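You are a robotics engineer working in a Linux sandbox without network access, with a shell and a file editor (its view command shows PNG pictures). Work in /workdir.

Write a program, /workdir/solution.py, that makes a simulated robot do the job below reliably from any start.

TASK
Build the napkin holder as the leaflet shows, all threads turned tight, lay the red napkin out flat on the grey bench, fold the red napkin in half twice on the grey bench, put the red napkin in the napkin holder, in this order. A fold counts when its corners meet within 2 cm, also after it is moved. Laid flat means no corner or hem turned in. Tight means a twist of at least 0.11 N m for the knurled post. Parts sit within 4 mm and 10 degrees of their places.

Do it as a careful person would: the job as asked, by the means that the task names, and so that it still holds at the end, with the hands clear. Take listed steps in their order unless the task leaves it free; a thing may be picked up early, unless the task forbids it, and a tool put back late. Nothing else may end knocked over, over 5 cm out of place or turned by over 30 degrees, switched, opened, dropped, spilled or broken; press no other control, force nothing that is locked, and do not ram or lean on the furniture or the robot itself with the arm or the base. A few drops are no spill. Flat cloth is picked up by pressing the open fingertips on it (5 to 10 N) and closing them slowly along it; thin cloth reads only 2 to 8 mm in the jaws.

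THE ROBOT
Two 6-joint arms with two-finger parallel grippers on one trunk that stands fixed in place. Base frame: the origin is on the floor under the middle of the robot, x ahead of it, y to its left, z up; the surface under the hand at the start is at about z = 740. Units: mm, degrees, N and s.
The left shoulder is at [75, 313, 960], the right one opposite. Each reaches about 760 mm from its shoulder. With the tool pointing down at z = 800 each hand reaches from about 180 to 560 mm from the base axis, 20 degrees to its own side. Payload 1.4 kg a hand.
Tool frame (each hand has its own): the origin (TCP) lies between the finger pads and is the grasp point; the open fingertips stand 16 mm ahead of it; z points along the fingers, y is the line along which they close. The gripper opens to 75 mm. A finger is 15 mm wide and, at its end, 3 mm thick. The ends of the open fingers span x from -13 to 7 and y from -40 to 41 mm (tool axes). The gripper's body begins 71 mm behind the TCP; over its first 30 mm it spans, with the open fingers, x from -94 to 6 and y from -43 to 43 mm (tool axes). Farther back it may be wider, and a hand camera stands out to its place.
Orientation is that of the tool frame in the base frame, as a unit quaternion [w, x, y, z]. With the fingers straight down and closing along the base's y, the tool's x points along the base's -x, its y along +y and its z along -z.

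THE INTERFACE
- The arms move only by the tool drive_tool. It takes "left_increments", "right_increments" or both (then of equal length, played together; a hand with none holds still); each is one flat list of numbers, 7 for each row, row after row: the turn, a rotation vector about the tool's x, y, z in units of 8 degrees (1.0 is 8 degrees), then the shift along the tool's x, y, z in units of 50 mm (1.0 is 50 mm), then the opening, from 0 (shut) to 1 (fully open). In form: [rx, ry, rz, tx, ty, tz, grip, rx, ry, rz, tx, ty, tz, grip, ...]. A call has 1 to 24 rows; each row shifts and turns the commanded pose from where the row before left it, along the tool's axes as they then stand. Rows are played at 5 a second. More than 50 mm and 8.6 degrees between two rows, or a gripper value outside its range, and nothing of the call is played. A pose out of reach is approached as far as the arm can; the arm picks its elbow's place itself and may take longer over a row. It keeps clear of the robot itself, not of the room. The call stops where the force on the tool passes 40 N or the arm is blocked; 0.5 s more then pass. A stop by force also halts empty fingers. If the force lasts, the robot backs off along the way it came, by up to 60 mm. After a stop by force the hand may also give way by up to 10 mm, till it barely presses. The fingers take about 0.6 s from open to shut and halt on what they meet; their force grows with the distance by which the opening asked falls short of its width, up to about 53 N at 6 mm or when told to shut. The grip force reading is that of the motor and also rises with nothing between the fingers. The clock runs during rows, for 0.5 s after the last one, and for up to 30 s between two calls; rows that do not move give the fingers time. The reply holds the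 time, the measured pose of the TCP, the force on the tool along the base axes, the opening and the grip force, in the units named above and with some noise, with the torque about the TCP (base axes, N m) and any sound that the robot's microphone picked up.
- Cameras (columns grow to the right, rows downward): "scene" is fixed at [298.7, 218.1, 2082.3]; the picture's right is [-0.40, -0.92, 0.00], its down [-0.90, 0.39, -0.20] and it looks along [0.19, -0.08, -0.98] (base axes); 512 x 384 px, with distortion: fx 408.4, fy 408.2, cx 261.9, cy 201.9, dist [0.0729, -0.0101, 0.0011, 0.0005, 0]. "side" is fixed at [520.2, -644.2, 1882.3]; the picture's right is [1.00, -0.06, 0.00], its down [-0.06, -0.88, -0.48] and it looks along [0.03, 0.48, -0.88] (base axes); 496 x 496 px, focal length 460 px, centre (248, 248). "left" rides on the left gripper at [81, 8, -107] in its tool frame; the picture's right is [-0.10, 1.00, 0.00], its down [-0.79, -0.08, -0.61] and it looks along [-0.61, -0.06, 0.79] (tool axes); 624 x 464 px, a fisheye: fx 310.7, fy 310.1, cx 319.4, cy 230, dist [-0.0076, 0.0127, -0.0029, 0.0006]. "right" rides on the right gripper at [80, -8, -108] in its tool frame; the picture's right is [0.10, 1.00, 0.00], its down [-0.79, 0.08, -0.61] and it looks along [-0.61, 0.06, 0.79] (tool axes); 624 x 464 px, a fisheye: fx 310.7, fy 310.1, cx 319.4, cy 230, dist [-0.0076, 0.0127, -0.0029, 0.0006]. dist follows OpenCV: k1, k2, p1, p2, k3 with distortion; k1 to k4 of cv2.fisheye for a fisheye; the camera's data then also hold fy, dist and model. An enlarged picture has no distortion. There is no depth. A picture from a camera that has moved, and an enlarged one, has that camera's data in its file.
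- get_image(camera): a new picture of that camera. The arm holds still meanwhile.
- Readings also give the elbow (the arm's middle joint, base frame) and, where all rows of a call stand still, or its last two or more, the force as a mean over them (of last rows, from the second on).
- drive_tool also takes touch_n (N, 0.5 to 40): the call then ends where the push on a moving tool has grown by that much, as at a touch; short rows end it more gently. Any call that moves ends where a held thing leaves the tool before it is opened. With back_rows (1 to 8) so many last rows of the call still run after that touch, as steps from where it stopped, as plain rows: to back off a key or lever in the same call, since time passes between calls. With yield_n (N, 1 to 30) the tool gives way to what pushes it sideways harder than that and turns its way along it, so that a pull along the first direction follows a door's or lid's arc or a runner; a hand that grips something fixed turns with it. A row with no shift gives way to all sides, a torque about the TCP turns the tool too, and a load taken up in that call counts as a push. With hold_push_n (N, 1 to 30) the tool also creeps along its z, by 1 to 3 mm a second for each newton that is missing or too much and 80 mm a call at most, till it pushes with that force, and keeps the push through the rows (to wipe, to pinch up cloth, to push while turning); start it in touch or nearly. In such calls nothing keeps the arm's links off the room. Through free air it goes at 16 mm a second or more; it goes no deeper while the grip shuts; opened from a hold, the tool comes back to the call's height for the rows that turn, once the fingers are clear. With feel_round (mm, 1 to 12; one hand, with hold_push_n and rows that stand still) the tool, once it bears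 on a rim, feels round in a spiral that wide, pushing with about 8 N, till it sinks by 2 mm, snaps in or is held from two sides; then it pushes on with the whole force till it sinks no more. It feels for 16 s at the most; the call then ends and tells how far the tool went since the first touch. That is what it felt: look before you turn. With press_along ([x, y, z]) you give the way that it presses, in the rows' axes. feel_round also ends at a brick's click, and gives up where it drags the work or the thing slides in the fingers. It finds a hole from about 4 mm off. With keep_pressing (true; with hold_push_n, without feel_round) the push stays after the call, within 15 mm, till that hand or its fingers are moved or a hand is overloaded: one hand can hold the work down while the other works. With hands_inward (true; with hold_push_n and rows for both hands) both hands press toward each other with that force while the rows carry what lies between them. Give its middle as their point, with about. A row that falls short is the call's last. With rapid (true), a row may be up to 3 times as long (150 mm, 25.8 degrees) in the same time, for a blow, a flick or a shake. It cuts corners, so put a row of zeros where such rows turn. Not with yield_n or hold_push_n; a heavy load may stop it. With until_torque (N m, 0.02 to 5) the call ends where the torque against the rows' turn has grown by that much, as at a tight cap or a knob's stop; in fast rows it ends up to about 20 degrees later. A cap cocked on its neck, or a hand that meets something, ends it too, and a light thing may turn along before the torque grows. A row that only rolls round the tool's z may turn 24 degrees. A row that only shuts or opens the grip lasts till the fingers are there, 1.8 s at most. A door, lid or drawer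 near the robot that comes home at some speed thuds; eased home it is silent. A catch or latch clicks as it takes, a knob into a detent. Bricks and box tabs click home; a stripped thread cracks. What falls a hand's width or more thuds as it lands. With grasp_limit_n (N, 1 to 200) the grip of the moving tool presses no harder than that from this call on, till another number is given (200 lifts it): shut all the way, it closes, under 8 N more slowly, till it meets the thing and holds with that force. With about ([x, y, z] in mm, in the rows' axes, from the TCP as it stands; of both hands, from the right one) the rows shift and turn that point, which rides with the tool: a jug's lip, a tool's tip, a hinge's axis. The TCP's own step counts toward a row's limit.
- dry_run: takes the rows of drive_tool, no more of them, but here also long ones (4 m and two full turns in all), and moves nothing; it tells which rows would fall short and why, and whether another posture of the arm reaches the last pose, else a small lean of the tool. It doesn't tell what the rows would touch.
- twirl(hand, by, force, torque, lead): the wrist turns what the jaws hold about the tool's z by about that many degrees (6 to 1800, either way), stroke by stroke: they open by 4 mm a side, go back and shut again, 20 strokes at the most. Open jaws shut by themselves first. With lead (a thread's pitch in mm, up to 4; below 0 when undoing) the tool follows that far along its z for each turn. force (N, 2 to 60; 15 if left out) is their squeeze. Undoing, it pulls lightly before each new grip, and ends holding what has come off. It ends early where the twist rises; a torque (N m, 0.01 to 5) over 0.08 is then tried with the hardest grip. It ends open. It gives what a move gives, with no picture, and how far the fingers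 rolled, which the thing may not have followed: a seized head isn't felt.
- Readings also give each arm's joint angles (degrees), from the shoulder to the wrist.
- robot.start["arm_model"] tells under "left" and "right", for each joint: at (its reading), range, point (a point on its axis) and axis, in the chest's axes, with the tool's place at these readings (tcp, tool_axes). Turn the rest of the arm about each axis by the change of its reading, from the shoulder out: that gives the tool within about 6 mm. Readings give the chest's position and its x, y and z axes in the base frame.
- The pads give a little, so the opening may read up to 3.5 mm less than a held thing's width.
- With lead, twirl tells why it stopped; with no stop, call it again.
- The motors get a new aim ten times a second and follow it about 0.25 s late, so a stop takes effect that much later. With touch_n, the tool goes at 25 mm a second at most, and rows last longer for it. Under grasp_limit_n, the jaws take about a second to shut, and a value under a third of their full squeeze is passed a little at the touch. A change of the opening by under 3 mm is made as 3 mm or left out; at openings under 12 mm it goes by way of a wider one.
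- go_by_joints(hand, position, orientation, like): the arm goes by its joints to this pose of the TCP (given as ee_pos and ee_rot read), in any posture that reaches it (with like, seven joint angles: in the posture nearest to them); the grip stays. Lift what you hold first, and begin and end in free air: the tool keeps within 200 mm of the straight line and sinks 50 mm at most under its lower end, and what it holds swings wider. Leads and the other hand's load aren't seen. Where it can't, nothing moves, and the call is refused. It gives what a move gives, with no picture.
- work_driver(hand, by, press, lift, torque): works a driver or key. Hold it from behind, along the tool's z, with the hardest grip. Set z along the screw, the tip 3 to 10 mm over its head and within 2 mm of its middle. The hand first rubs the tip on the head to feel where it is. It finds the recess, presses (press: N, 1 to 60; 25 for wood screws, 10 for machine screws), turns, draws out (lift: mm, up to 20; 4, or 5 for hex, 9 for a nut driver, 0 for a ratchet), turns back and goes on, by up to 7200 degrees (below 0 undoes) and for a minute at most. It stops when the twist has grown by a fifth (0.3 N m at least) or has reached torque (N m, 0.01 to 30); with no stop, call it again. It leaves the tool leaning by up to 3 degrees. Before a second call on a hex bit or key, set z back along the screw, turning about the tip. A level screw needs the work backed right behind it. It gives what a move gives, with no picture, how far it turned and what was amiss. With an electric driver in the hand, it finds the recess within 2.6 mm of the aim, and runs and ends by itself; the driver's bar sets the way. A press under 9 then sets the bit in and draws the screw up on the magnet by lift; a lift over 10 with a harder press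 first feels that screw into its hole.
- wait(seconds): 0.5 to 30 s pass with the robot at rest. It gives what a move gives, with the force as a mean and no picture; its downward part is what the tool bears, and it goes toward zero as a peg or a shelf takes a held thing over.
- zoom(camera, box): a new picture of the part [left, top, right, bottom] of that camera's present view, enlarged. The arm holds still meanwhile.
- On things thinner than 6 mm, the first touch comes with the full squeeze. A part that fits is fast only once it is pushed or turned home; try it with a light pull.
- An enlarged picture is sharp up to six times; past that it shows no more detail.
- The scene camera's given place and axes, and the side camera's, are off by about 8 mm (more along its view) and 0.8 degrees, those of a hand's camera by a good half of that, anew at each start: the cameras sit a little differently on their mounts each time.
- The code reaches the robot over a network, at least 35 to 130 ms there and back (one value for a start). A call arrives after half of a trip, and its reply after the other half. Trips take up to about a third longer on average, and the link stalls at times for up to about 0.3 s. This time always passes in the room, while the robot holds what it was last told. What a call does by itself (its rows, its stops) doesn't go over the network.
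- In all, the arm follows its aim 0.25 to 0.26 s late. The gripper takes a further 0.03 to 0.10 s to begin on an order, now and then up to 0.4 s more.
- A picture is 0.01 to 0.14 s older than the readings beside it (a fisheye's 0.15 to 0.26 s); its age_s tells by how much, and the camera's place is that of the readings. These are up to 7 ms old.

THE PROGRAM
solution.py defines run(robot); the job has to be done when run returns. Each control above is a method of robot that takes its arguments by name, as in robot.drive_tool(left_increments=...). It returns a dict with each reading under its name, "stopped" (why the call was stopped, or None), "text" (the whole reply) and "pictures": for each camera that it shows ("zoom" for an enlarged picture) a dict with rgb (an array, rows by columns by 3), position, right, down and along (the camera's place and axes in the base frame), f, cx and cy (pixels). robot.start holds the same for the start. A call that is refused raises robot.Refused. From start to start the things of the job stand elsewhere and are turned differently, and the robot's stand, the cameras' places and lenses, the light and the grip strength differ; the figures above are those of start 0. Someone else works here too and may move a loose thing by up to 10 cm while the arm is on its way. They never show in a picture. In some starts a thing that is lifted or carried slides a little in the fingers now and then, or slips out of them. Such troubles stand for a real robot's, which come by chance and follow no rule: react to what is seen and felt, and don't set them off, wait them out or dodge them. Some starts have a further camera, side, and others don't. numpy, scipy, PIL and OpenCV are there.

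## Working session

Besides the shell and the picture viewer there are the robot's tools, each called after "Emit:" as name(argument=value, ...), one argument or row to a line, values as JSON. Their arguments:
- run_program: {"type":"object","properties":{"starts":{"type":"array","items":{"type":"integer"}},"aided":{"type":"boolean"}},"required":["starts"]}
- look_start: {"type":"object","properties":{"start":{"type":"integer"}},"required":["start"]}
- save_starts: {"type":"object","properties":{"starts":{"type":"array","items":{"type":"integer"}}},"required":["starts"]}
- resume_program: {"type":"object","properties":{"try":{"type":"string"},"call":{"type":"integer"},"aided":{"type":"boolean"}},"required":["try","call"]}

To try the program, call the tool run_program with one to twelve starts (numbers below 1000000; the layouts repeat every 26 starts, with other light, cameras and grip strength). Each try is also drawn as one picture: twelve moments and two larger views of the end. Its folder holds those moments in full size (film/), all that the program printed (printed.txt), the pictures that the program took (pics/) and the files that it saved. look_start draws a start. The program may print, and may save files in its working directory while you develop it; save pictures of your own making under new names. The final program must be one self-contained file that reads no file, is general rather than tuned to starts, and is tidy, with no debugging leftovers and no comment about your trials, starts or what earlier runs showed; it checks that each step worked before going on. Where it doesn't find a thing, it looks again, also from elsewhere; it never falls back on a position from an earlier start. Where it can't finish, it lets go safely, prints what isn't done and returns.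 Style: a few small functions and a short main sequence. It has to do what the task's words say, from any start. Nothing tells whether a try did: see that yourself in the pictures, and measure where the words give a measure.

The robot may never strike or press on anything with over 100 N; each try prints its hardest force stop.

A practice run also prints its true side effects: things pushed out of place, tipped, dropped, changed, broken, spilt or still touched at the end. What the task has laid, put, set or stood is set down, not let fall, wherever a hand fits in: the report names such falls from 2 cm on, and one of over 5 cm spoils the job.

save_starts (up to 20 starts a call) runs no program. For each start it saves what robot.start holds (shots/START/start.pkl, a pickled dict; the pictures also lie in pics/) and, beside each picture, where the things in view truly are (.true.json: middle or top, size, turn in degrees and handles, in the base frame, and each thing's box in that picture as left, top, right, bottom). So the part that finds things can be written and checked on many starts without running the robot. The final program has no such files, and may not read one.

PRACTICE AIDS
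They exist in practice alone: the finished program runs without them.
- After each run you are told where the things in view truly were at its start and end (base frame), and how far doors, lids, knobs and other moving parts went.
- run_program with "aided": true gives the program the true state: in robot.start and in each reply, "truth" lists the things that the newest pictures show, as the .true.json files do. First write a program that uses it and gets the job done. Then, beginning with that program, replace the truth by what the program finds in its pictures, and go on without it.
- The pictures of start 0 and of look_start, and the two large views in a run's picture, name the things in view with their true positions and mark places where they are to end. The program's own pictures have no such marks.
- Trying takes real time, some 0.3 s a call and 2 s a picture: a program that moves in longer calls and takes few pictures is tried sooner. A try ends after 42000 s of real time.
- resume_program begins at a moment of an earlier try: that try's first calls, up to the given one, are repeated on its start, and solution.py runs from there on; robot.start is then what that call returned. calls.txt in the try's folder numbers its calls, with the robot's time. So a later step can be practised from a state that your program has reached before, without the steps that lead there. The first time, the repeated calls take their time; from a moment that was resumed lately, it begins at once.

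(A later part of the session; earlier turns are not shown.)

```bash
cd /workdir; ls; wc -l src/*.py tests/*.py dev/devtail.py
```

```text
a.png
b.png
build.py
cache
ck.txt
dev
hot.sh
old
pics
py
runs
shots
solution.py
src
src_bak_0830
src_bak_lap
st.sh
start0
tests
   240 src/a_geometry.py
   165 src/a_vision.py
    65 src/a_zshapes.py
   191 src/b_robot.py
   181 src/c_plan.py
   206 src/d_survey.py
   330 src/e_parts.py
   658 src/f_assemble.py
   150 src/g_cloth.py
   367 src/h_handling.py
   295 src/i_napkin.py
    35 tests/air1.py
     6 tests/asm1.py
    10 tests/asm2.py
    42 tests/batch1.py
    53 tests/batch2.py
    29 tests/c1.py
    30 tests/calib.py
    22 tests/close.py
    34 tests/cloth0.py
    26 tests/cloth1.py
    10 tests/cloth2.py
    52 tests/cloth3.py
    62 tests/cloth_common.py
    62 tests/common.py
   131 tests/common_old.py
    19 tests/d1.py
    27 tests/d2.py
    73 tests/d3.py
    17 tests/dry1.py
    27 tests/dry2.py
    18 tests/dry3.py
    25 tests/edgelab.py
     9 tests/find1.py
    45 tests/flat1.py
    13 tests/flat2.py
    13 tests/flat3.py
    19 tests/flat4.py
    20 tests/fling1.py
    31 tests/fold1.py
    23 tests/fold2.py
    14 tests/fold3.py
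    23 tests/fold4.py
    46 tests/fold5.py
    25 tests/full0.py
    20 tests/hang.py
    59 tests/hooks.py
    33 tests/l1.py
    11 tests/look3.py
    25 tests/meet1.py
    16 tests/meetlab.py
     9 tests/ob1.py
     6 tests/ob2.py
    26 tests/ob3.py
    19 tests/ob4.py
    38 tests/outback.py
    31 tests/pinch1.py
    10 tests/pinch2.py
    45 tests/pinchlab.py
    21 tests/pl.py
    17 tests/shake1.py
    10 tests/side1.py
    16 tests/spread1.py
     8 tests/stow1.py
    17 tests/stow2.py
    10 tests/survey.py
    55 tests/t1.py
    31 tests/t10.py
    21 tests/t11.py
     4 tests/t12.py
    58 tests/t2.py
    56 tests/t3.py
    69 tests/t4.py
    55 tests/t5.py
    86 tests/t6.py
    10 tests/t7.py
    54 tests/t7c.py
     6 tests/t8.py
    64 tests/t8c.py
    24 tests/t9.py
    21 tests/twolab.py
     6 tests/twolab1.py
    34 tests/twolab2.py
    13 tests/w1.py
    42 tests/wipe.py
   115 dev/devtail.py
  5210 total
```

```bash
cd /workdir; cat src/i_napkin.py
```

```text
# ---------------------------------------------------------------- spreading and folding the napkin

def tip_pinches(cloth, tip, inward, neat):
    """The ways to pinch at a tip of the outline, for a ridge that has the cloth on its inward side."""
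    pinches = []
    if tip.true > 0.4:
        hem, side = sorted(tip.ways, key=lambda way: way @ inward)
        skew = wrap(heading(side) - heading(inward))
        pinches += [Pinch(tip.place + SIDE_INSET * hem + HEM_INSET * side, turn(Z, by)[:2, :2] @ side, abs(by) / 2, skew) for by in (0, 12, -12)]
    spots = tip.place + box(range(-50, 51, 3), range(-50, 51, 3), (0,))[:, :2]
    for by in () if neat else (0, 30, -30, 60, -60, 90):
        closing = turn(Z, by)[:2, :2] @ inward
        depth = np.minimum(*(cloth.read(cloth.depth, spots + s * PINCH_OPENING / 2 * closing) for s in (1, -1)))
        misses = norm(spots - tip.place) + 50 * np.maximum(0, 10 - depth)
        pinches.append(Pinch(spots[misses.argmin()], closing, abs(by) / 8 + misses.min() / 4, exact=False))
    return sorted(pinches, key=lambda pinch: pinch.cost)


def hem_points(cloth, corner):
    """Places on the hems that run straight from a true corner, as far as the cloth lies flat there; given as tips."""
    for way, inward in (corner.ways, corner.ways[::-1]):
        place = corner.place + 50 * way
        for gone in range(75, 351, 25):
            last, place = place, cloth.edge(place + 25 * way, -inward)
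            if norm(place - last) > 26.5 or cloth.squareness(norm(cloth.plan.points[..., :2] - last - 25 * inward) < 45, way) < 0.4:
                break
            way = unit(way + unit(place - last))
            inward = square_to(way) * np.sign(square_to(way) @ inward)
            if gone >= 125:
                yield Tip(place, np.array([-way, inward]), 90, 0.41)


def holds(room, cloth):
    """Pairs of tips by which to lift the napkin, with their promise: true corners, a hem between them, a wide span, and the near side, which hung lowest."""
    on_hems = [(tip, point) for tip in cloth.tips if tip.true > 0.4 for point in hem_points(cloth, tip)]
    for a, b in [*itertools.combinations(cloth.tips, 2), *on_hems]:
        span, along = norm(b.place - a.place), unit(b.place - a.place)
        inward = square_to(along) * np.sign((cloth.centre - a.place) @ square_to(along))
        beyond = max(cloth.read(cloth.depth, np.linspace(a.place, b.place, 20)))
        hem = max(tip.true * (max(tip.ways @ way) > 0.97) for tip, way in ((a, along), (b, -along))) * (beyond < 20)
        far = min(a.place[0], b.place[0]) - cloth.outline[:, 0].min()
        if 120 < span < NAPKIN + 25:
            offsets = cloth.plan.points[..., :2] - a.place
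            hem += max(0, cloth.squareness((np.abs(offsets @ inward - 30) < 40) & (np.abs(offsets @ along - span / 2) < span / 2), along)) / 2
            yield 100 * (a.true + b.true) + 70 * hem + 0.4 * span - beyond - 0.3 * (a.angle + b.angle + far) + 10 * room.whims(()), a, b, inward


def plan_spread(room, cloth, may_finish):
    """The most promising lift. Held by two true corners, the napkin is pulled toward the robot and should come to lie flat.
    Else it is pulled away, which leaves the corners that hung lowest near at hand."""
    yaw, depth = heading(room.bench[:, 0]), NAPKIN - HEM_INSET - PINCH_OPENING / 2
    toward = free_place(room, (NAPKIN, NAPKIN), yaw, (410, 20)) @ shift(NAPKIN / 2 - depth)
    away = free_place(room, (230, NAPKIN + 50), yaw + 180, (415, 30)) @ shift(-115)
    best = (-np.inf, None)
    for promise, a, b, inward in sorted(holds(room, cloth), key=lambda hold: -hold[0])[:40]:
        for neat in (True, False)[not (may_finish and min(a.true, b.true) > 0.42 and inward[0] > 0):]:
            if promise + 100 * neat - 15 > best[0]:
                pinches = [tip_pinches(cloth, tip, inward, neat) for tip in (a, b)]
                way = (inward, toward, HEM_PULL) if neat else (-inward * np.sign(inward[0]), away, ROUGH_PULL)
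                drape = Drape(room, pinches, *way, NAPKIN + 5).plan()
                print("   hold", a.place.round(), b.place.round(), round(a.true, 2), round(b.true, 2), round(promise), round(heading(inward)), neat, drape.cost)
                best = max(best, (promise + 100 * neat - drape.cost, drape), key=lambda choice: choice[0])
    for tip in sorted(cloth.tips, key=lambda tip: tip.angle - 100 * tip.true + 10 * room.whims(())):
        for hand in room.rig.hands if best[1] is None else ():
            drape = Drape(room, [tip_pinches(cloth, tip, unit(cloth.centre - tip.place), False)], -X[:2], away, ROUGH_PULL).plan(hand)
            best = max(best, (-drape.cost, drape), key=lambda choice: choice[0])
    require(best[1], "no part of the napkin is within reach")
    return best[1]


def plan_smoothing(room, cloth):
    """Pull apart the ends of the shorter diagonal of a nearly flat napkin, if that falls short."""
    frame = cloth.rectangle()[0]
    diagonals = [cloth.outline[[reach.argmin(), reach.argmax()]] for reach in (cloth.outline @ (frame[:2, 0] + s * frame[:2, 1]) for s in (1, -1))]
    for a, b in sorted(diagonals, key=lambda ends: norm(ends[1] - ends[0])):
        if 440 < norm(b - a) < DIAGONAL - 6:
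            slide = Slide(room, np.array([a, b]) + np.outer((22, -22), unit(b - a)), widest=DIAGONAL - 38).plan()
            if slide.grips:
                return slide
    return None


def is_flat(cloth, leeway=0.0):
    """Whether the napkin lies flat with no corner or hem turned in."""
    corners = np.array([tip.place for tip in cloth.tips if tip.true > 0.2 * 0.5 ** leeway])
    if len(corners) != 4 or cloth.share < 0.95 - leeway / 300:
        return False
    hems = np.linspace(corners, np.roll(corners, 1, 0), 24)
    return norm(hems[-1] - hems[0]).min() > NAPKIN - 15 - leeway and norm(hems[..., None, :] - cloth.outline).min(-1).max() < 12 + leeway


def middle_pinches(cloth, across, insets, aside=0.0):
    """Pinches just inside the edges that lie in a direction and against it, on the napkin's middle line or `aside` farther from the robot."""
    across, middle, half = cloth.side(across)
    along, steps, pinches, stripes = square_to(across) * np.sign(square_to(across)[0]), np.arange(-225, 226), [], []
    for outward, inset in zip((across, -across), insets):
        edge = middle + half * outward
        covered = cloth.read(cloth.mask, strip(edge, along, steps, np.arange(15, 45, 3)[:, None] * -outward)).mean(1)
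        place = cloth.edge(edge + along * (covered @ steps / covered.sum() + aside), outward) - inset * outward
        pinches.append(place)
        stripes.append(stripe_wave(cloth.read(cloth.red, strip(place, along, steps[150:300], np.arange(8, 24, 2)[:, None] * -outward)), steps[150:300]))
    askew = wave_shift(stripes[0] / stripes[1]) / 2
    return [Pinch(place + by * along, along, even=True) for place, by in zip(pinches, (askew, -askew))]


def fold_drape(room, pinches, places):
    """Lift the napkin by its middle line, so that the halves hang side by side, and pull them out together near one of the places."""
    for wanted in places:
        middle = free_place(room, (NAPKIN / 2, norm(pinches[0].place - pinches[1].place) + 55), heading(room.bench[:, 0]), wanted)
        drape = Drape(room, [[pinch] for pinch in pinches], middle[:2, 0], middle @ shift(PINCH_OPENING / 2 - NAPKIN / 4), FOLD_PULL).plan()
        if drape.grips:
            break
    return drape


def plan_first_fold(room, cloth):
    expect(cloth.share > 0.9, "the napkin does not lie flat")
    return fold_drape(room, middle_pinches(cloth, Y[:2], (SIDE_INSET, SIDE_INSET)), ((390, 10), (450, 10)))


def plan_tweak(room, cloth, opened, inset=28, opening=36, press=9):
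    opened, middle, half = cloth.side(opened)
    pinch = Pinch(cloth.edge(middle - half * opened, -opened) + inset * opened, opened, opening=opening, press=press)
    return min((Tweak(room, pinch).plan(hand) for hand in room.rig.hands), key=lambda tweak: tweak.cost)


def second_drape(room, brim, closed):
    pinches = brim._replace(opening=48, press=9, brim=True, leans=(20, 27)), closed._replace(opening=48, press=9)
    return fold_drape(room, pinches, ((400, 110), (390, 10), (450, 10)))


def plan_turn(room, cloth, opened):
    """Turn the once folded napkin on the bench, so that both hands reach the middle of its long edges. `opened` points to its open edge."""
    check_first_fold(cloth, opened)
    opened, middle, _ = cloth.side(opened)
    start, best = flat_pose(*middle, heading(opened), CLOTH_Z), (np.inf, None)
    for by, aside in itertools.product((100, -100, 112, -112), (5, 35)):
        end = free_place(room, (NAPKIN / 2, NAPKIN), heading(-room.bench[:, 0]) + by, (400, aside), 45)
        fold = second_drape(room, *(Pinch(carry(end, (x, 0, 0))[:2], end[:2, 1]) for x in (NAPKIN / 4 - 6, 10 - NAPKIN / 4)))
        if fold.cost < best[0]:
            slide = Slide(room, carry(start, np.outer((1, -1), (np.sign(by) * 65, 85, 0)))[:, :2], end @ inv(start)).plan()
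            print("   turn", by, at(end), slide.cost, fold.cost)
            best = min(best, (slide.cost / 2 + fold.cost + 2 * room.whims(()), slide), key=lambda choice: choice[0])
    require(best[1], "the folded napkin cannot be turned")
    return best[1]


def plan_second_fold(room, cloth, opened):
    check_first_fold(cloth, opened)
    return second_drape(room, *middle_pinches(cloth, opened, (10, 14)))


def check_first_fold(cloth, opened):
    expect(np.all(np.abs(cloth.rectangle()[1] - (NAPKIN / 2 + 5, NAPKIN)) < 14), "the first fold is not even")


def check_second_fold(cloth, inward, opened):
    expect(np.all(np.abs(cloth.rectangle()[1] - NAPKIN / 2 - 4) < 12), "the second fold is not even")


def crease_pinches(cloth, inward, opened):
    """At both ends of the second fold, from which the napkin lies `inward`."""
    (inward, middle, length), (opened, _, half), pinches = cloth.side(inward), cloth.side(opened), []
    for outward, inset in ((opened, 9), (-opened, 16)):
        corner = middle - length * inward + half * outward
        crease, edge = cloth.edge(corner - 25 * outward, -inward), cloth.edge(corner + 30 * inward, outward)
        pinches.append(Pinch(crease + ((edge - crease) @ outward - inset) * outward, -inward, opening=30))
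    return pinches


def stow_scoop(room, pinches):
    """Lift the folded napkin by its second fold, and pull it out in the holder."""
    best = (np.inf, None)
    for yaw, by, back in itertools.product((0, 90, 180, 270), (0, 8, -8), (72, 62)):
        end = room.holder @ turn(Z, yaw + by) @ shift(-back, 0, HOLDER_TOP + 2)
        if end[0, 0] > 0.6:
            scoop = Scoop(room, [[pinch] for pinch in pinches], -pinches[0].closing, end, STOW_PULL).plan()
            best = min(best, (scoop.cost + abs(by) / 2 - back, scoop), key=lambda choice: choice[0])
    return best[1]


def central(room, holder):
    """From 0 to 3, how well both hands can lay the napkin in the holder at this pose."""
    x, y, yaw = *at(holder)[:2], (heading(holder[:3, 0]) + 62) % 90 - 45
    return np.clip(min(43 - abs(x - 468), y + 255 - 8 * room.mishaps, 2 * (25 - abs(yaw))) // 8 + 10, 0, 12) / 4


def plan_stow(room, cloth, inward, opened):
    """Where the hands do not both reach into the holder, that is first drawn nearer."""
    check_second_fold(cloth, inward, opened)
    pinches = crease_pinches(cloth, inward, opened)
    scoop = stow_scoop(room, pinches)
    if not scoop:
        move_holder(room, cloth, central)
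        scoop = stow_scoop(room, pinches)
    require(scoop, "the hands cannot bring the napkin to the holder")
    return scoop


def move_holder(room, cloth, rating):
    """Drag the holder, keeping it clear of the napkin."""
    frame, size = cloth.rectangle()
    room.heap = [Block(frame, (*size / 2, 0), 30)]
    try:
        drag_holder(room, rating)
    finally:
        room.heap = []


# ---------------------------------------------------------------- the job

def let_go_and_look(room):
    """After a mishap with the napkin: leave it, and see where the holder and the board stand."""
    let_go(room.rig, dict.fromkeys(room.rig.hands, PINCH_OPENING), 30)
    relocate_boards(room)


def make(room, what, plan, *ways):
    """Look at the napkin, plan a move, make it and return it; after a mishap, begin again with the look."""
    def step():
        cloth = find_napkin(room)
        move = plan(room, cloth, *ways)
        move.play(cloth)
        return move
    return persist(room, what, step, lambda: let_go_and_look(room), 4)


def spread(room):
    """Lift the napkin and pull it out, and smooth what is nearly flat, till it lies flat."""
    moves = ""  # so far: r for a rough pull, h for a pull by a hem, s for a smoothing, d for a drag of the holder

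    def step():
        nonlocal moves
        cloth = find_napkin(room)
        if is_flat(cloth, np.clip(moves.count("h") - 3, 0, 6)):
            return True
        on_holder = within(np.pad(cloth.outline, [(0, 0), (0, 1)]), room.holder, HOLDER_HALF).any()
        if lane(room, room.holder) < LANE - 40 and not on_holder and moves.count("d") < 2:
            moves += "d"
            return move_holder(room, cloth, roomy)
        lays = moves.rpartition("r")[2].count("h")
        slide = moves.endswith(("h", "hs")) and cloth.share > 0.7 and plan_smoothing(room, cloth)
        move = slide or plan_spread(room, cloth, lays == 0 or lays < 3 and cloth.share > 0.8)
        moves += "s" if slide else "h" if move.pull is HEM_PULL else "r"
        move.play(cloth)
        room.mishaps //= 2
    persist(room, "lay the napkin out flat", step, lambda: let_go_and_look(room), 12)


def fold_and_stow(room):
    """Each move is planned from a look that checks the move before."""
    opened = -make(room, "fold the napkin", plan_first_fold).end[:2, 0]
    opened = make(room, "turn the napkin", plan_turn, opened).turned(opened)
    fold = make(room, "fold the napkin again", plan_second_fold, opened)
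    scoop = make(room, "put the napkin in the holder", plan_stow, fold.end[:2, 0], fold.turned(opened))
    cloth = find_napkin(room)
    check_second_fold(cloth, scoop.end[:2, 0], scoop.turned(fold.turned(opened)))
    expect(within(np.pad(cloth.outline, [(0, 0), (0, 1)]), room.holder, HOLDER_HALF).all(), "the napkin hangs out of the holder")


def serve_napkin(room, rounds=6):
    """A napkin that has come to lie badly is spread and folded afresh."""
    room.heap = []
    for _ in range(rounds):
        try:
            spread(room)
            return fold_and_stow(room)
        except Failed as failure:
            print(f"Beginning again with the napkin: {failure}.")
    raise Failed("the napkin is not lying folded in the holder")


def clear_hands(room):
    """Set down what the hands still hold, and move them out of the way."""
    for hand in room.rig.hands:
        with contextlib.suppress(Failed):
            if hand.part:
                put_down(room, hand)
        with contextlib.suppress(Failed):
            park(room, hand)


def run(robot):
    room, left = Room(robot), "building the holder, and laying out, folding and stowing the napkin"
    try:
        survey(room)
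        build_holder(room)
        left = "laying out, folding and stowing the napkin"
        serve_napkin(room)
        print("Done: the folded napkin lies in the finished holder.")
    except (Failed, robot.Refused) as failure:
        print(f"Not done: {left} ({failure}).")
    clear_hands(room)
```

```bash
cd /workdir; cat src/h_handling.py
```

```text
# ---------------------------------------------------------------- carrying the napkin
# Pinches hold the ends of a ridge. A ridge's pose has y along the ridge and x toward the cloth that trails.

PINCH_OPENING = 42.0
HEM_INSET, SIDE_INSET = 7.0 + PINCH_OPENING / 2, 11.0  # from the hems to the middle of a pinch, along and across its closing way
PLEAT, JAM = 1.1, 4.5  # closer jaws hold no pleat, and wider ones have jammed on a pleat with a flat top
LEANS = np.arange(0, 101, 2.5)
# Balls on the forearm, the wrist and the tool, which the robot keeps from those of its other arm.
GUARDS = [np.array([(215, 0, 45, 45)]), np.array([(72, 0, -82, 33), (70, 0, -52, 31), (4, 0, -10, 48)]),
          np.array([(-92, -33, -74, 12), (-92, 0, -74, 12), (-92, 33, -74, 12), (-2, 0, -15, 33), (-44, 0, -153, 33), (92, 0, -121, 10)])]

# Where a ridge goes as the hanging cloth is pulled out: back and up from its last place, and the fingers' lean toward the cloth.
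# It waits at the hang, goes through the swing at a stop per row, and slowly through the touchdown. Then the jaws open by `parting`.
# `rise` gives the shares of the way to the hang that are gone at half height, at full height, and later.
Pull = collections.namedtuple("Pull", "hang swing touchdown parting rise", defaults=[(0.2, 0.4, 0.7)])
HEM_PULL = Pull([(359, 355, 40), (359, 335, 40)], [(231, 297, 36), (124, 202, 25), (39, 91, 12)], [(-10, 44, 7), (-20, 29, 5), (-10, 10, 3), (0, 2, 0)], 55)
ROUGH_PULL = Pull([(290, 372, 0), (290, 352, 0)], [(175, 325, 0), (80, 240, -5), (22, 130, -12), (5, 50, -15)], [(0, 13, -15)], 55)
FOLD_PULL = Pull([(245, 208, 22), (245, 188, 22)], [(165, 168, 22), (100, 100, 24), (58, 46, 27)], [(28, 17, 30), (0, 10, 30)], 18)
STOW_PULL = Pull([(180, 228, 18), (180, 190, 18)], [(120, 165, 18), (66, 100, 18), (32, 46, 20)], [(12, 17, 20), (0, 8, 20)], 18, (0.05, 0.15, 0.6))


def within_reach(hand, tools, most=14.0, slack=5.0):
    """The tool poses, leaning outward about the fingertips as far as the reach needs, by `most` from one to the next."""
    tips = tools[:, :3, 3] + tools[:, :3, :3] @ FINGERTIPS
    axes = unit(np.cross((tips - shoulder(hand.side)) * [1, 1, 0], Z))

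    def leant(leans):
        turns = Rotation.from_rotvec((axes * leans[..., None]).reshape(-1, 3), degrees=True).as_matrix()
        out = np.tile(tools, (len(leans), 1, 1, 1))
        out[..., :3, :3] = turns.reshape(len(leans), -1, 3, 3) @ tools[:, :3, :3]
        out[..., :3, 3] = tips - out[..., :3, :3] @ FINGERTIPS
        return out

    room = hand.slack(leant(LEANS[:, None]))
    need = LEANS[np.argmax(room >= np.minimum(slack, room.max(0)), 0)]
    order = np.arange(len(need))
    return leant((need - most * np.abs(order[:, None] - order)).max(1)[None])[0], need


def hands_apart(rig, lefts, rights):
    """The least gap between the two arms, over pairs of tool poses: in truth, and as the robot reckons it from its motors."""
    gaps = []
    for tools in zip(lefts, rights):
        a, b = (arm_balls(hand, tool, PINCH_OPENING) for hand, tool in zip(rig.hands, tools))
        guards = [np.concatenate([*map(place_balls, arm_frames(hand.side, hand.joints(tool))[1:], GUARDS)]) for hand, tool in zip(rig.hands, tools)]
        gaps += [ball_gap(a[a[:, 3] > 7], b[b[:, 3] > 7]), ball_gap(*guards)]
    return min(gaps)


def sweep(rig, stops, step=30.0, **options):
    """Move hands together through poses, given as equally long lists."""
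    paths = {hand: [] for hand in stops}
    last = {hand: hand.aim for hand in stops}
    for goals in zip(*stops.values()):
        count = max(len(hand.line(goal, step, last[hand])) for hand, goal in zip(stops, goals))
        for hand, goal in zip(stops, goals):
            paths[hand] += [(blend(last[hand], goal, (i + 1) / count), hand.opening) for i in range(count)]
            last[hand] = goal
    return rig.drive(paths, **options)


def bench_room(room, points, overhang=0.0):
    """How far points of the bench top are from its edges and from the things on it."""
    edges = (BENCH_SIZE / 2 + overhang - np.abs(carry(inv(room.bench), points)[..., :2])).min(-1)
    things = room.clutter + [Block(room.holder, (HOLDER_HALF, HOLDER_HALF, 99)), Block(room.board, (*BOARD_HALF, 99))]
    return np.min([edges] + [block.distance(points) for block in things], 0)


def free_place(room, size, yaw, wanted, overhang=0.0):
    """A place for a rectangle of cloth, clear of other things and near a wanted point."""
    spots = carry(turn(Z, yaw), box(*(np.linspace(-s / 2, s / 2, 11) for s in size), (0,)))
    middles = box(np.arange(300, 620, 10), np.arange(-200, 240, 10), (CLOTH_Z,))
    margins = bench_room(room, middles[:, None] + spots, overhang).min(1)
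    scores = np.minimum(margins, 18 + margins / 10) - norm((middles[:, :2] - wanted) * [0.15, 0.05])
    return flat_pose(*middles[scores.argmax(), :2], yaw, CLOTH_Z)


# `skew` is that of the cloth there, to the ridge. An exact pinch is aimed by the hand's camera, and an even one has to draw in both sides alike.
# At a brim the fingers lean outward with their straight sides to the cloth, so as to take nothing but the lower layer's hem.
Pinch = collections.namedtuple("Pinch", "place closing cost skew exact even opening press brim leans",
                               defaults=(0.0, 0.0, True, False, PINCH_OPENING, 12.0, False, (0, 10, 20, 27, 38)))


class Carry:
    """A way for the hands to take the napkin by a ridge and bring that through `stops`. `pinches` gives the choices for each of its ends."""

    roll = 0.0  # the fingers' lean toward the cloth as they take it

    def __init__(self, room, pinches, inward, widest=0.0):
        self.room, self.grips, self.cost = room, {}, np.inf
        places = np.array([choices[0].place for choices in pinches])
        if len(places) == 2:
            inward = square_to(places[1] - places[0]) * np.sign(square_to(places[1] - places[0]) @ inward)
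        self.start = flat_pose(*places.mean(0), heading(inward), level(room, places.mean(0)))
        self.span = self.width = norm(places[-1] - places[0])
        self.widest = max(widest, self.span) * (len(places) - 1)
        self.pinches = {np.sign(square_to(inward) @ (choices[0].place - places.mean(0))): choices for choices in pinches}
        self.shifts = dict.fromkeys(room.rig.hands, 0.0)

    def tools(self, hand, sign, pinch, grip, span):
        righting = swivel(Z, -pinch.skew * np.clip(np.arange(len(self.stops) - 1) / 2, 0, 1))
        tools, leans = within_reach(hand, moved(self.stops[1:] @ shift(y=sign * span / 2) @ righting @ grip, self.shifts[hand]))
        return np.r_[[self.start @ shift(y=sign * self.span / 2) @ turn(Y, -self.roll) @ grip], tools], leans

    def ways(self, hand, sign, most=9):
        """The cheapest ways in which a hand can carry one end: (cost, tool poses, pinch, grip)."""
        found, outward = [], sign * self.start[:3, 1]
        options = [(pinch.cost + (lean / 13) ** 2, pinch, flat_pose(*pinch.place, heading(pinch.closing), level(self.room, pinch.place) + abs(lean) / 10)
                    @ turn(X, lean) @ turn(Z, yaw) @ DOWN @ pose(-FINGERTIPS))
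                   for pinch in self.pinches[sign] for lean in {*pinch.leans, *np.negative(pinch.leans)} for yaw in (90, -90)]
        options = [(cost + max(0, 280 - self.span) * max(0, 0.45 + outward @ tool[:3, 2]) / 4 * abs(sign), pinch, tool)
                   for cost, pinch, tool in options if not pinch.brim or (outward @ tool[:3, [0, 2]]).max() < 0]
        for cost, pinch, tool in sorted(options, key=lambda option: option[0]):
            if len(found) < most and hand.slack(tool) > 2.5:
                grip = inv(self.start @ shift(y=sign * self.span / 2)) @ tool
                tools, leans = (np.concatenate(part) for part in zip(*[self.tools(hand, sign, pinch, grip, span) for span in {self.span, self.widest}]))
                margin = hand.slack(tools).min()
                if margin > 1:
                    margin = min(margin, self.room.clearance(hand, moved(tools, (8 + self.roll / 3) * Z), pinch.opening, other=False)[0],
                                 self.room.clearance(hand, moved(tools[1:], 8 * Z), self.parting, other=False).min())
                if margin > 1:
                    found.append((cost + leans.max() / 6 + leans[-1] / 4 + 2 * max(0, 5 - margin), tools, pinch, grip))
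        return found

    def plan(self, hand=None):
        """Choose the grips, for both hands or for the given one; the cost stays infinite where there are none."""
        hands = [hand] if hand else self.room.rig.hands
        signs = [0] if hand else [hand.side * np.sign(self.stops[:, 1, 1].sum()) for hand in hands]
        for ways in sorted(itertools.product(*map(self.ways, hands, signs)), key=lambda ways: sum(way[0] for way in ways)):
            cost = sum(way[0] for way in ways)
            if cost < self.cost and len(ways) == 2:
                gap = hands_apart(self.room.rig, ways[0][1], ways[1][1])
                cost += np.inf if gap < 6 else max(0, 20 - gap) / 3
            if cost < self.cost:
                self.cost, self.grips = cost, {hand: (sign, *way[2:]) for hand, sign, way in zip(hands, signs, ways)}
        return self

    def turned(self, way):
        """Where a direction of the napkin points after the move."""
        return turn(Z, heading(self.stops[-1, :3, 1]) - heading(self.start[:3, 1]))[:2, :2] @ way

    def paths(self, first, last=None):
        return {hand: self.tools(hand, *grip, self.width)[0][first:last] for hand, grip in self.grips.items()}

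    def approach(self, cloth, openings):
        """Bring the hands over their places, and see that the napkin still lies there."""
        require(self.grips, "the hands cannot reach the napkin")
        for hand, path in self.paths(0, 1).items():
            travel(self.room, hand, moved(backed(path[0], 25), 25 * Z), openings[hand])
        require(lies_still(self.room, cloth), "the napkin has been moved")


class Drape(Carry):
    """Pinch the napkin, lift it till it hangs, and pull it out on the bench. As the jaws open, the trailing finger stands still."""

    def __init__(self, room, pinches, inward, end, pull, widest=0.0):
        super().__init__(room, pinches, inward, widest)
        self.end, self.pull, self.parting = end, pull, pull.parting
        back, height, lean = pull.hang[0]
        lift = [blend(self.start, end @ shift(back), share) @ shift(z=z) @ turn(Y, -share * lean)
                for share, z in zip((0, 0, *pull.rise, 1), (0, 50, 0.55 * height, *[height + 25] * 3))]
        lay = [end @ shift(x, 0, z) @ turn(Y, -lean) for x, z, lean in pull.hang + pull.swing + pull.touchdown]
        self.stops = np.array(lift + lay + [lay[-1] @ shift(-pull.parting / 2, 0, z) for z in (0, 50)])

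    def held(self):
        return all(hand.width > PLEAT for hand in self.grips)

    def take(self, cloth):
        """Returns by how much the hands' own cameras corrected their places, or nothing if a hand has no hold."""
        return take_pleats(self.room.rig, cloth, {hand: (path[0], self.grips[hand][1]) for hand, path in self.paths(0, 1).items()})

    def through(self, first, last, step):
        """Go through stops; where the robot halts on the way, go on from the next one."""
        hand = next(iter(self.grips))
        for _ in range(3):
            if not sweep(self.room.rig, self.paths(first, last), step):
                break
            path = self.paths(first, last)[hand]
            first += min(len(path) - 1, norm(path[:, :3, 3] - at(hand.pose)).argmin() + 1)

    def play(self, cloth):
        rig, landing = self.room.rig, 8 + len(self.pull.swing)
        self.approach(cloth, {hand: grip[1].opening for hand, grip in self.grips.items()})
        shifts = self.take(cloth)
        require(shifts, "a pinch did not take")
        self.shifts = shifts
        self.through(1, 6, 40)
        if self.widest > self.span and self.held():
            self.stretch()
        self.through(6, 7, 30)
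        rig.update(rig.robot.wait(seconds=1.0))
        watch_hang(self)
        self.through(7, 8, 15)
        rig.drive({hand: [(tool, 0) for tool in path] for hand, path in self.paths(8, landing).items()}, rapid=True)
        self.land(landing)
        print("   down", [hand.width for hand in self.grips])
        watch_down(self)
        self.leave()

    def land(self, first):
        self.through(first, -2, 14)

    def stretch(self):
        """Move the hands apart till the soft arms begin to lag, as the cloth between them comes taut."""
        left, right = self.room.rig.hands
        lags = [norm(at(left.aim) - at(right.aim)) - norm(at(left.pose) - at(right.pose))]
        while self.width < self.widest and self.held() and lags[-1] < min(lags) + 7:
            self.width = min(self.width + 12, self.widest)
            sweep(self.room.rig, self.paths(5, 6))
            lags.append(norm(at(left.aim) - at(right.aim)) - norm(at(left.pose) - at(right.pose)))
        self.width -= max(0, lags[-1] - min(lags) - 5)

    def leave(self):
        rig, paths, shares = self.room.rig, self.paths(-3), np.linspace(0, 1, 2 + self.parting // 15)[1:]
        opening = {hand: [(blend(*path[:2], share), share * self.parting) for share in shares] for hand, path in paths.items()}
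        rising = {hand: [(blend(*path[1:], share), self.parting) for share in (0, 0.4, 1)] for hand, path in paths.items()}
        if rig.drive({hand: opening[hand] + rising[hand] for hand in paths}):
            rig.drive({hand: rising[hand][:1] * 3 + rising[hand] for hand in paths})
        rig.drive({hand: [(path[-1], max(self.parting, PINCH_OPENING))] * 2 for hand, path in paths.items()})


class Tweak(Drape):
    """Pinch a pleat beside the crease of the folded napkin, and let it go again. That draws the upper layer in farther than the lower one."""

    def __init__(self, room, pinch):
        Carry.__init__(self, room, [[pinch]], pinch.closing)
        self.parting = 24
        self.stops = np.array([self.start @ shift(x, 0, z) for x, z in ((0, 0), (-4, 4), (-4 - self.parting / 2, 4), (-4 - self.parting / 2, 50))])

    def play(self, cloth):
        self.approach(cloth, {hand: grip[1].opening for hand, grip in self.grips.items()})
        self.shifts = self.take(cloth)
        require(self.shifts, "a pinch did not take")
        self.through(1, 2, 10)
        self.leave()


class Scoop(Drape):
    """Take a folded napkin by its last fold: the lower finger skims the bench and gets under the fold as the jaws shut."""

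    roll = 28.0
    bite = ((-8, 30), (-2, 26), (4, 20), (8, 14), (10, 0), (10, 0), (10, 0))  # the lower fingertip's way from the fold, and the opening

    def take(self, cloth):
        rig, paths, shifts = self.room.rig, self.paths(0, 1), dict.fromkeys(self.grips, np.zeros(3))

        def tool(hand, ahead, opening, rise):
            return moved(paths[hand][0], self.start[:3, :3] @ (ahead * X + turn(Y, -self.roll)[:3, 0] * max(opening, 3) / 2 + rise * Z) + shifts[hand])

        sweep(rig, {hand: [tool(hand, *self.bite[0], 8)] for hand in paths}, 20)
        rig.settle({hand: tool(hand, *self.bite[0], 8) for hand in paths}, 2.0, 1)
        shifts = {hand: seen_shift(hand, cloth, self.grips[hand][1].place, shifts[hand]) for hand in paths}
        rig.settle({hand: tool(hand, *self.bite[0], 4) for hand in paths}, 1.3, 3)
        lags = {hand: at(hand.aim) - at(tool(hand, *self.bite[0], 4)) for hand in paths}
        watch_pinch(rig, 'before')
        steps = [(*self.bite[0], rise, force) for rise, force in ((2, 0), (0, 0), (-1, 1.5), (-1, 3))] + [(*step, -1, 3) for step in self.bite[1:]]
        rows = {hand: [(hand.pushing(moved(tool(hand, ahead, opening, rise), lags[hand]), -force * Z, FINGERTIPS), opening) for ahead, opening, rise, force in steps] for hand in paths}
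        stop = rig.drive(rows)
        if stop:
            rig.drive({hand: rows[hand][-4:] for hand in paths})
        wait_for_squeeze(rig, paths)
        print("   scooped", stop and stop[:60], [hand.width for hand in paths])
        watch_pinch(rig, 'shut')
        self.shifts, bites = shifts, {hand: [moved(hand.pose, 4 * Z)] for hand in paths}
        if self.held():
            self.through(1, 2, 25)
        if not self.held():
            sweep(rig, bites, 15)
        return shifts if self.held() else {}


class Slide(Carry):
    """Press a fingertip of each hand on the napkin at two spots, and move these on the bench: both by a motion, or apart till they are `widest`."""

    parting = 0

    def __init__(self, room, spots, motion=np.eye(4), widest=0.0):
        along = unit(spots[1] - spots[0])
        super().__init__(room, [[Pinch(spot, turn(Z, by)[:2, :2] @ along, opening=0) for by in (0, 30, 60, 90, 120, 150)] for spot in spots], square_to(along), widest)
        shares = np.linspace(0, 1, 2 + int(apart(self.start, motion @ self.start)[1] / 5))
        self.stops = np.array([blend(self.start, motion @ self.start, share) for share in shares])

    def play(self, cloth):
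        rig, paths = self.room.rig, self.paths(0)
        self.approach(cloth, dict.fromkeys(paths, 0))
        for width in np.arange(self.widest, self.span, -8)[::-1]:
            self.width = width
            paths = {hand: [*paths[hand], *path] for hand, path in self.paths(-1).items()}
        sweep(rig, {hand: [moved(path[0], 6 * Z)] for hand, path in paths.items()}, 20)
        rig.settle({hand: moved(path[0], 6 * Z) for hand, path in paths.items()}, 2.0, 1)
        steps = [(0, 3, 0), (0, 0, 0), (0, 0, 2), (0, 0, 4), *((i, 0, 6) for i in range(len(paths[rig.left]))), (-1, 0, 6)]
        rig.drive({hand: [(hand.pushing(moved(path[i], rise * Z), -force * Z, FINGERTIPS), 0) for i, rise, force in steps] for hand, path in paths.items()})
        sweep(rig, {hand: [moved(hand.pose, rise * Z) for rise in (0, 10, 50)] for hand in paths}, 20)


def watch_hang(drape):
    pass


def watch_down(drape):
    pass


def take_pleats(rig, cloth, targets):
    """Pinch, and pinch anew where the jaws are empty, jammed, or off the middle that they are to hold; returns the corrections of all hands, or of none."""
    shifts, drawn = {hand: np.zeros(3) for hand in targets}, dict.fromkeys(targets, 0.0)
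    for tilt in (1.5, 3.0, 0.0, 1.5):
        tools = {hand: moved(tool @ pose(FINGERTIPS) @ turn(X, tilt * np.sign(tool[:2, 1] @ pinch.closing) * (not pinch.even)) @ pose(-FINGERTIPS), 4 * Z)
                 for hand, (tool, pinch) in targets.items()}
        sweep(rig, {hand: [moved(tool, shifts[hand])] for hand, tool in tools.items()}, 20)
        rig.settle({hand: moved(tool, shifts[hand]) for hand, tool in tools.items()}, 2.0, 1)
        for hand, (tool, pinch) in targets.items():
            if pinch.exact and not drawn[hand]:
                shifts[hand] = seen_shift(hand, cloth, pinch.place, shifts[hand])
        if any(hand.slack(moved(tool, shifts[hand])) < 0 for hand, tool in tools.items()):
            break
        rig.settle({hand: moved(tool, shifts[hand]) for hand, tool in tools.items()}, 1.3, 3)
        openings = {hand: hand.opening for hand in targets}
        watch_pinch(rig, 'before')
        press_and_close(rig, {hand: pinch for hand, (_, pinch) in targets.items()})
        print("   pinched", tilt, [(hand.name, hand.width) for hand in tools])
        watch_pinch(rig, 'shut')
        for hand, (_, pinch) in list(targets.items()):
            miss = 0.0
            if pinch.even and hand.width > PLEAT:
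                drawn[hand] += (openings[hand] - 14) / 2
                miss, openings[hand] = off_middle(hand, cloth, pinch, drawn[hand] + 5), 32
                shifts[hand] = shifts[hand] - np.r_[miss * pinch.closing, 0]
                print("   after", hand.name, round(miss, 1))
            if hand.width > PLEAT and (not pinch.even or abs(miss) < 5.5 and hand.width < JAM):
                shifts[hand] = shifts[hand] + np.r_[miss * pinch.closing, 0]
                del targets[hand], openings[hand]
        if not targets:
            return shifts
        let_go(rig, openings, 6)
    return {}


def watch_pinch(rig, name):
    pass


def press_and_close(rig, pinches):
    """Press the open fingertips on the cloth and close them slowly, with a jiggle that keeps the joints from sticking."""
    rests = {hand: moved(hand.aim, -6 * Z) for hand in pinches}

    def pressed(hand, width, share=1.0, jiggle=0.0):
        return hand.pushing(rests[hand], -share * pinches[hand].press * Z, FINGERTIPS) @ shift(jiggle), width

    rig.drive({hand: [pressed(hand, hand.opening, share) for share in (0, 0.3, 0.6, 1, 1)] for hand in pinches})
    if rig.drive({hand: [pressed(hand, width, 1, 0.6 * (i % 2)) for i, width in enumerate([*np.arange(hand.opening, 11, -5)[1:], 0, 0])] for hand in pinches}):
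        rig.drive({hand: [pressed(hand, hand.width)] * 2 + [pressed(hand, 0)] * 3 for hand in pinches})
    sweep(rig, {hand: [rest] for hand, rest in rests.items()}, 15)
    wait_for_squeeze(rig, pinches)


def wait_for_squeeze(rig, hands):
    for _ in range(8):
        if any(hand.squeeze < 25 and hand.width > PLEAT for hand in hands):
            rig.update(rig.robot.wait(seconds=0.7))


def let_go(rig, openings, height):
    rig.drive({hand: [(backed(hand.aim, by), width) for by, width in ((6, hand.opening), (6, opening), (6, opening), (height, opening))]
               for hand, opening in openings.items()})
```

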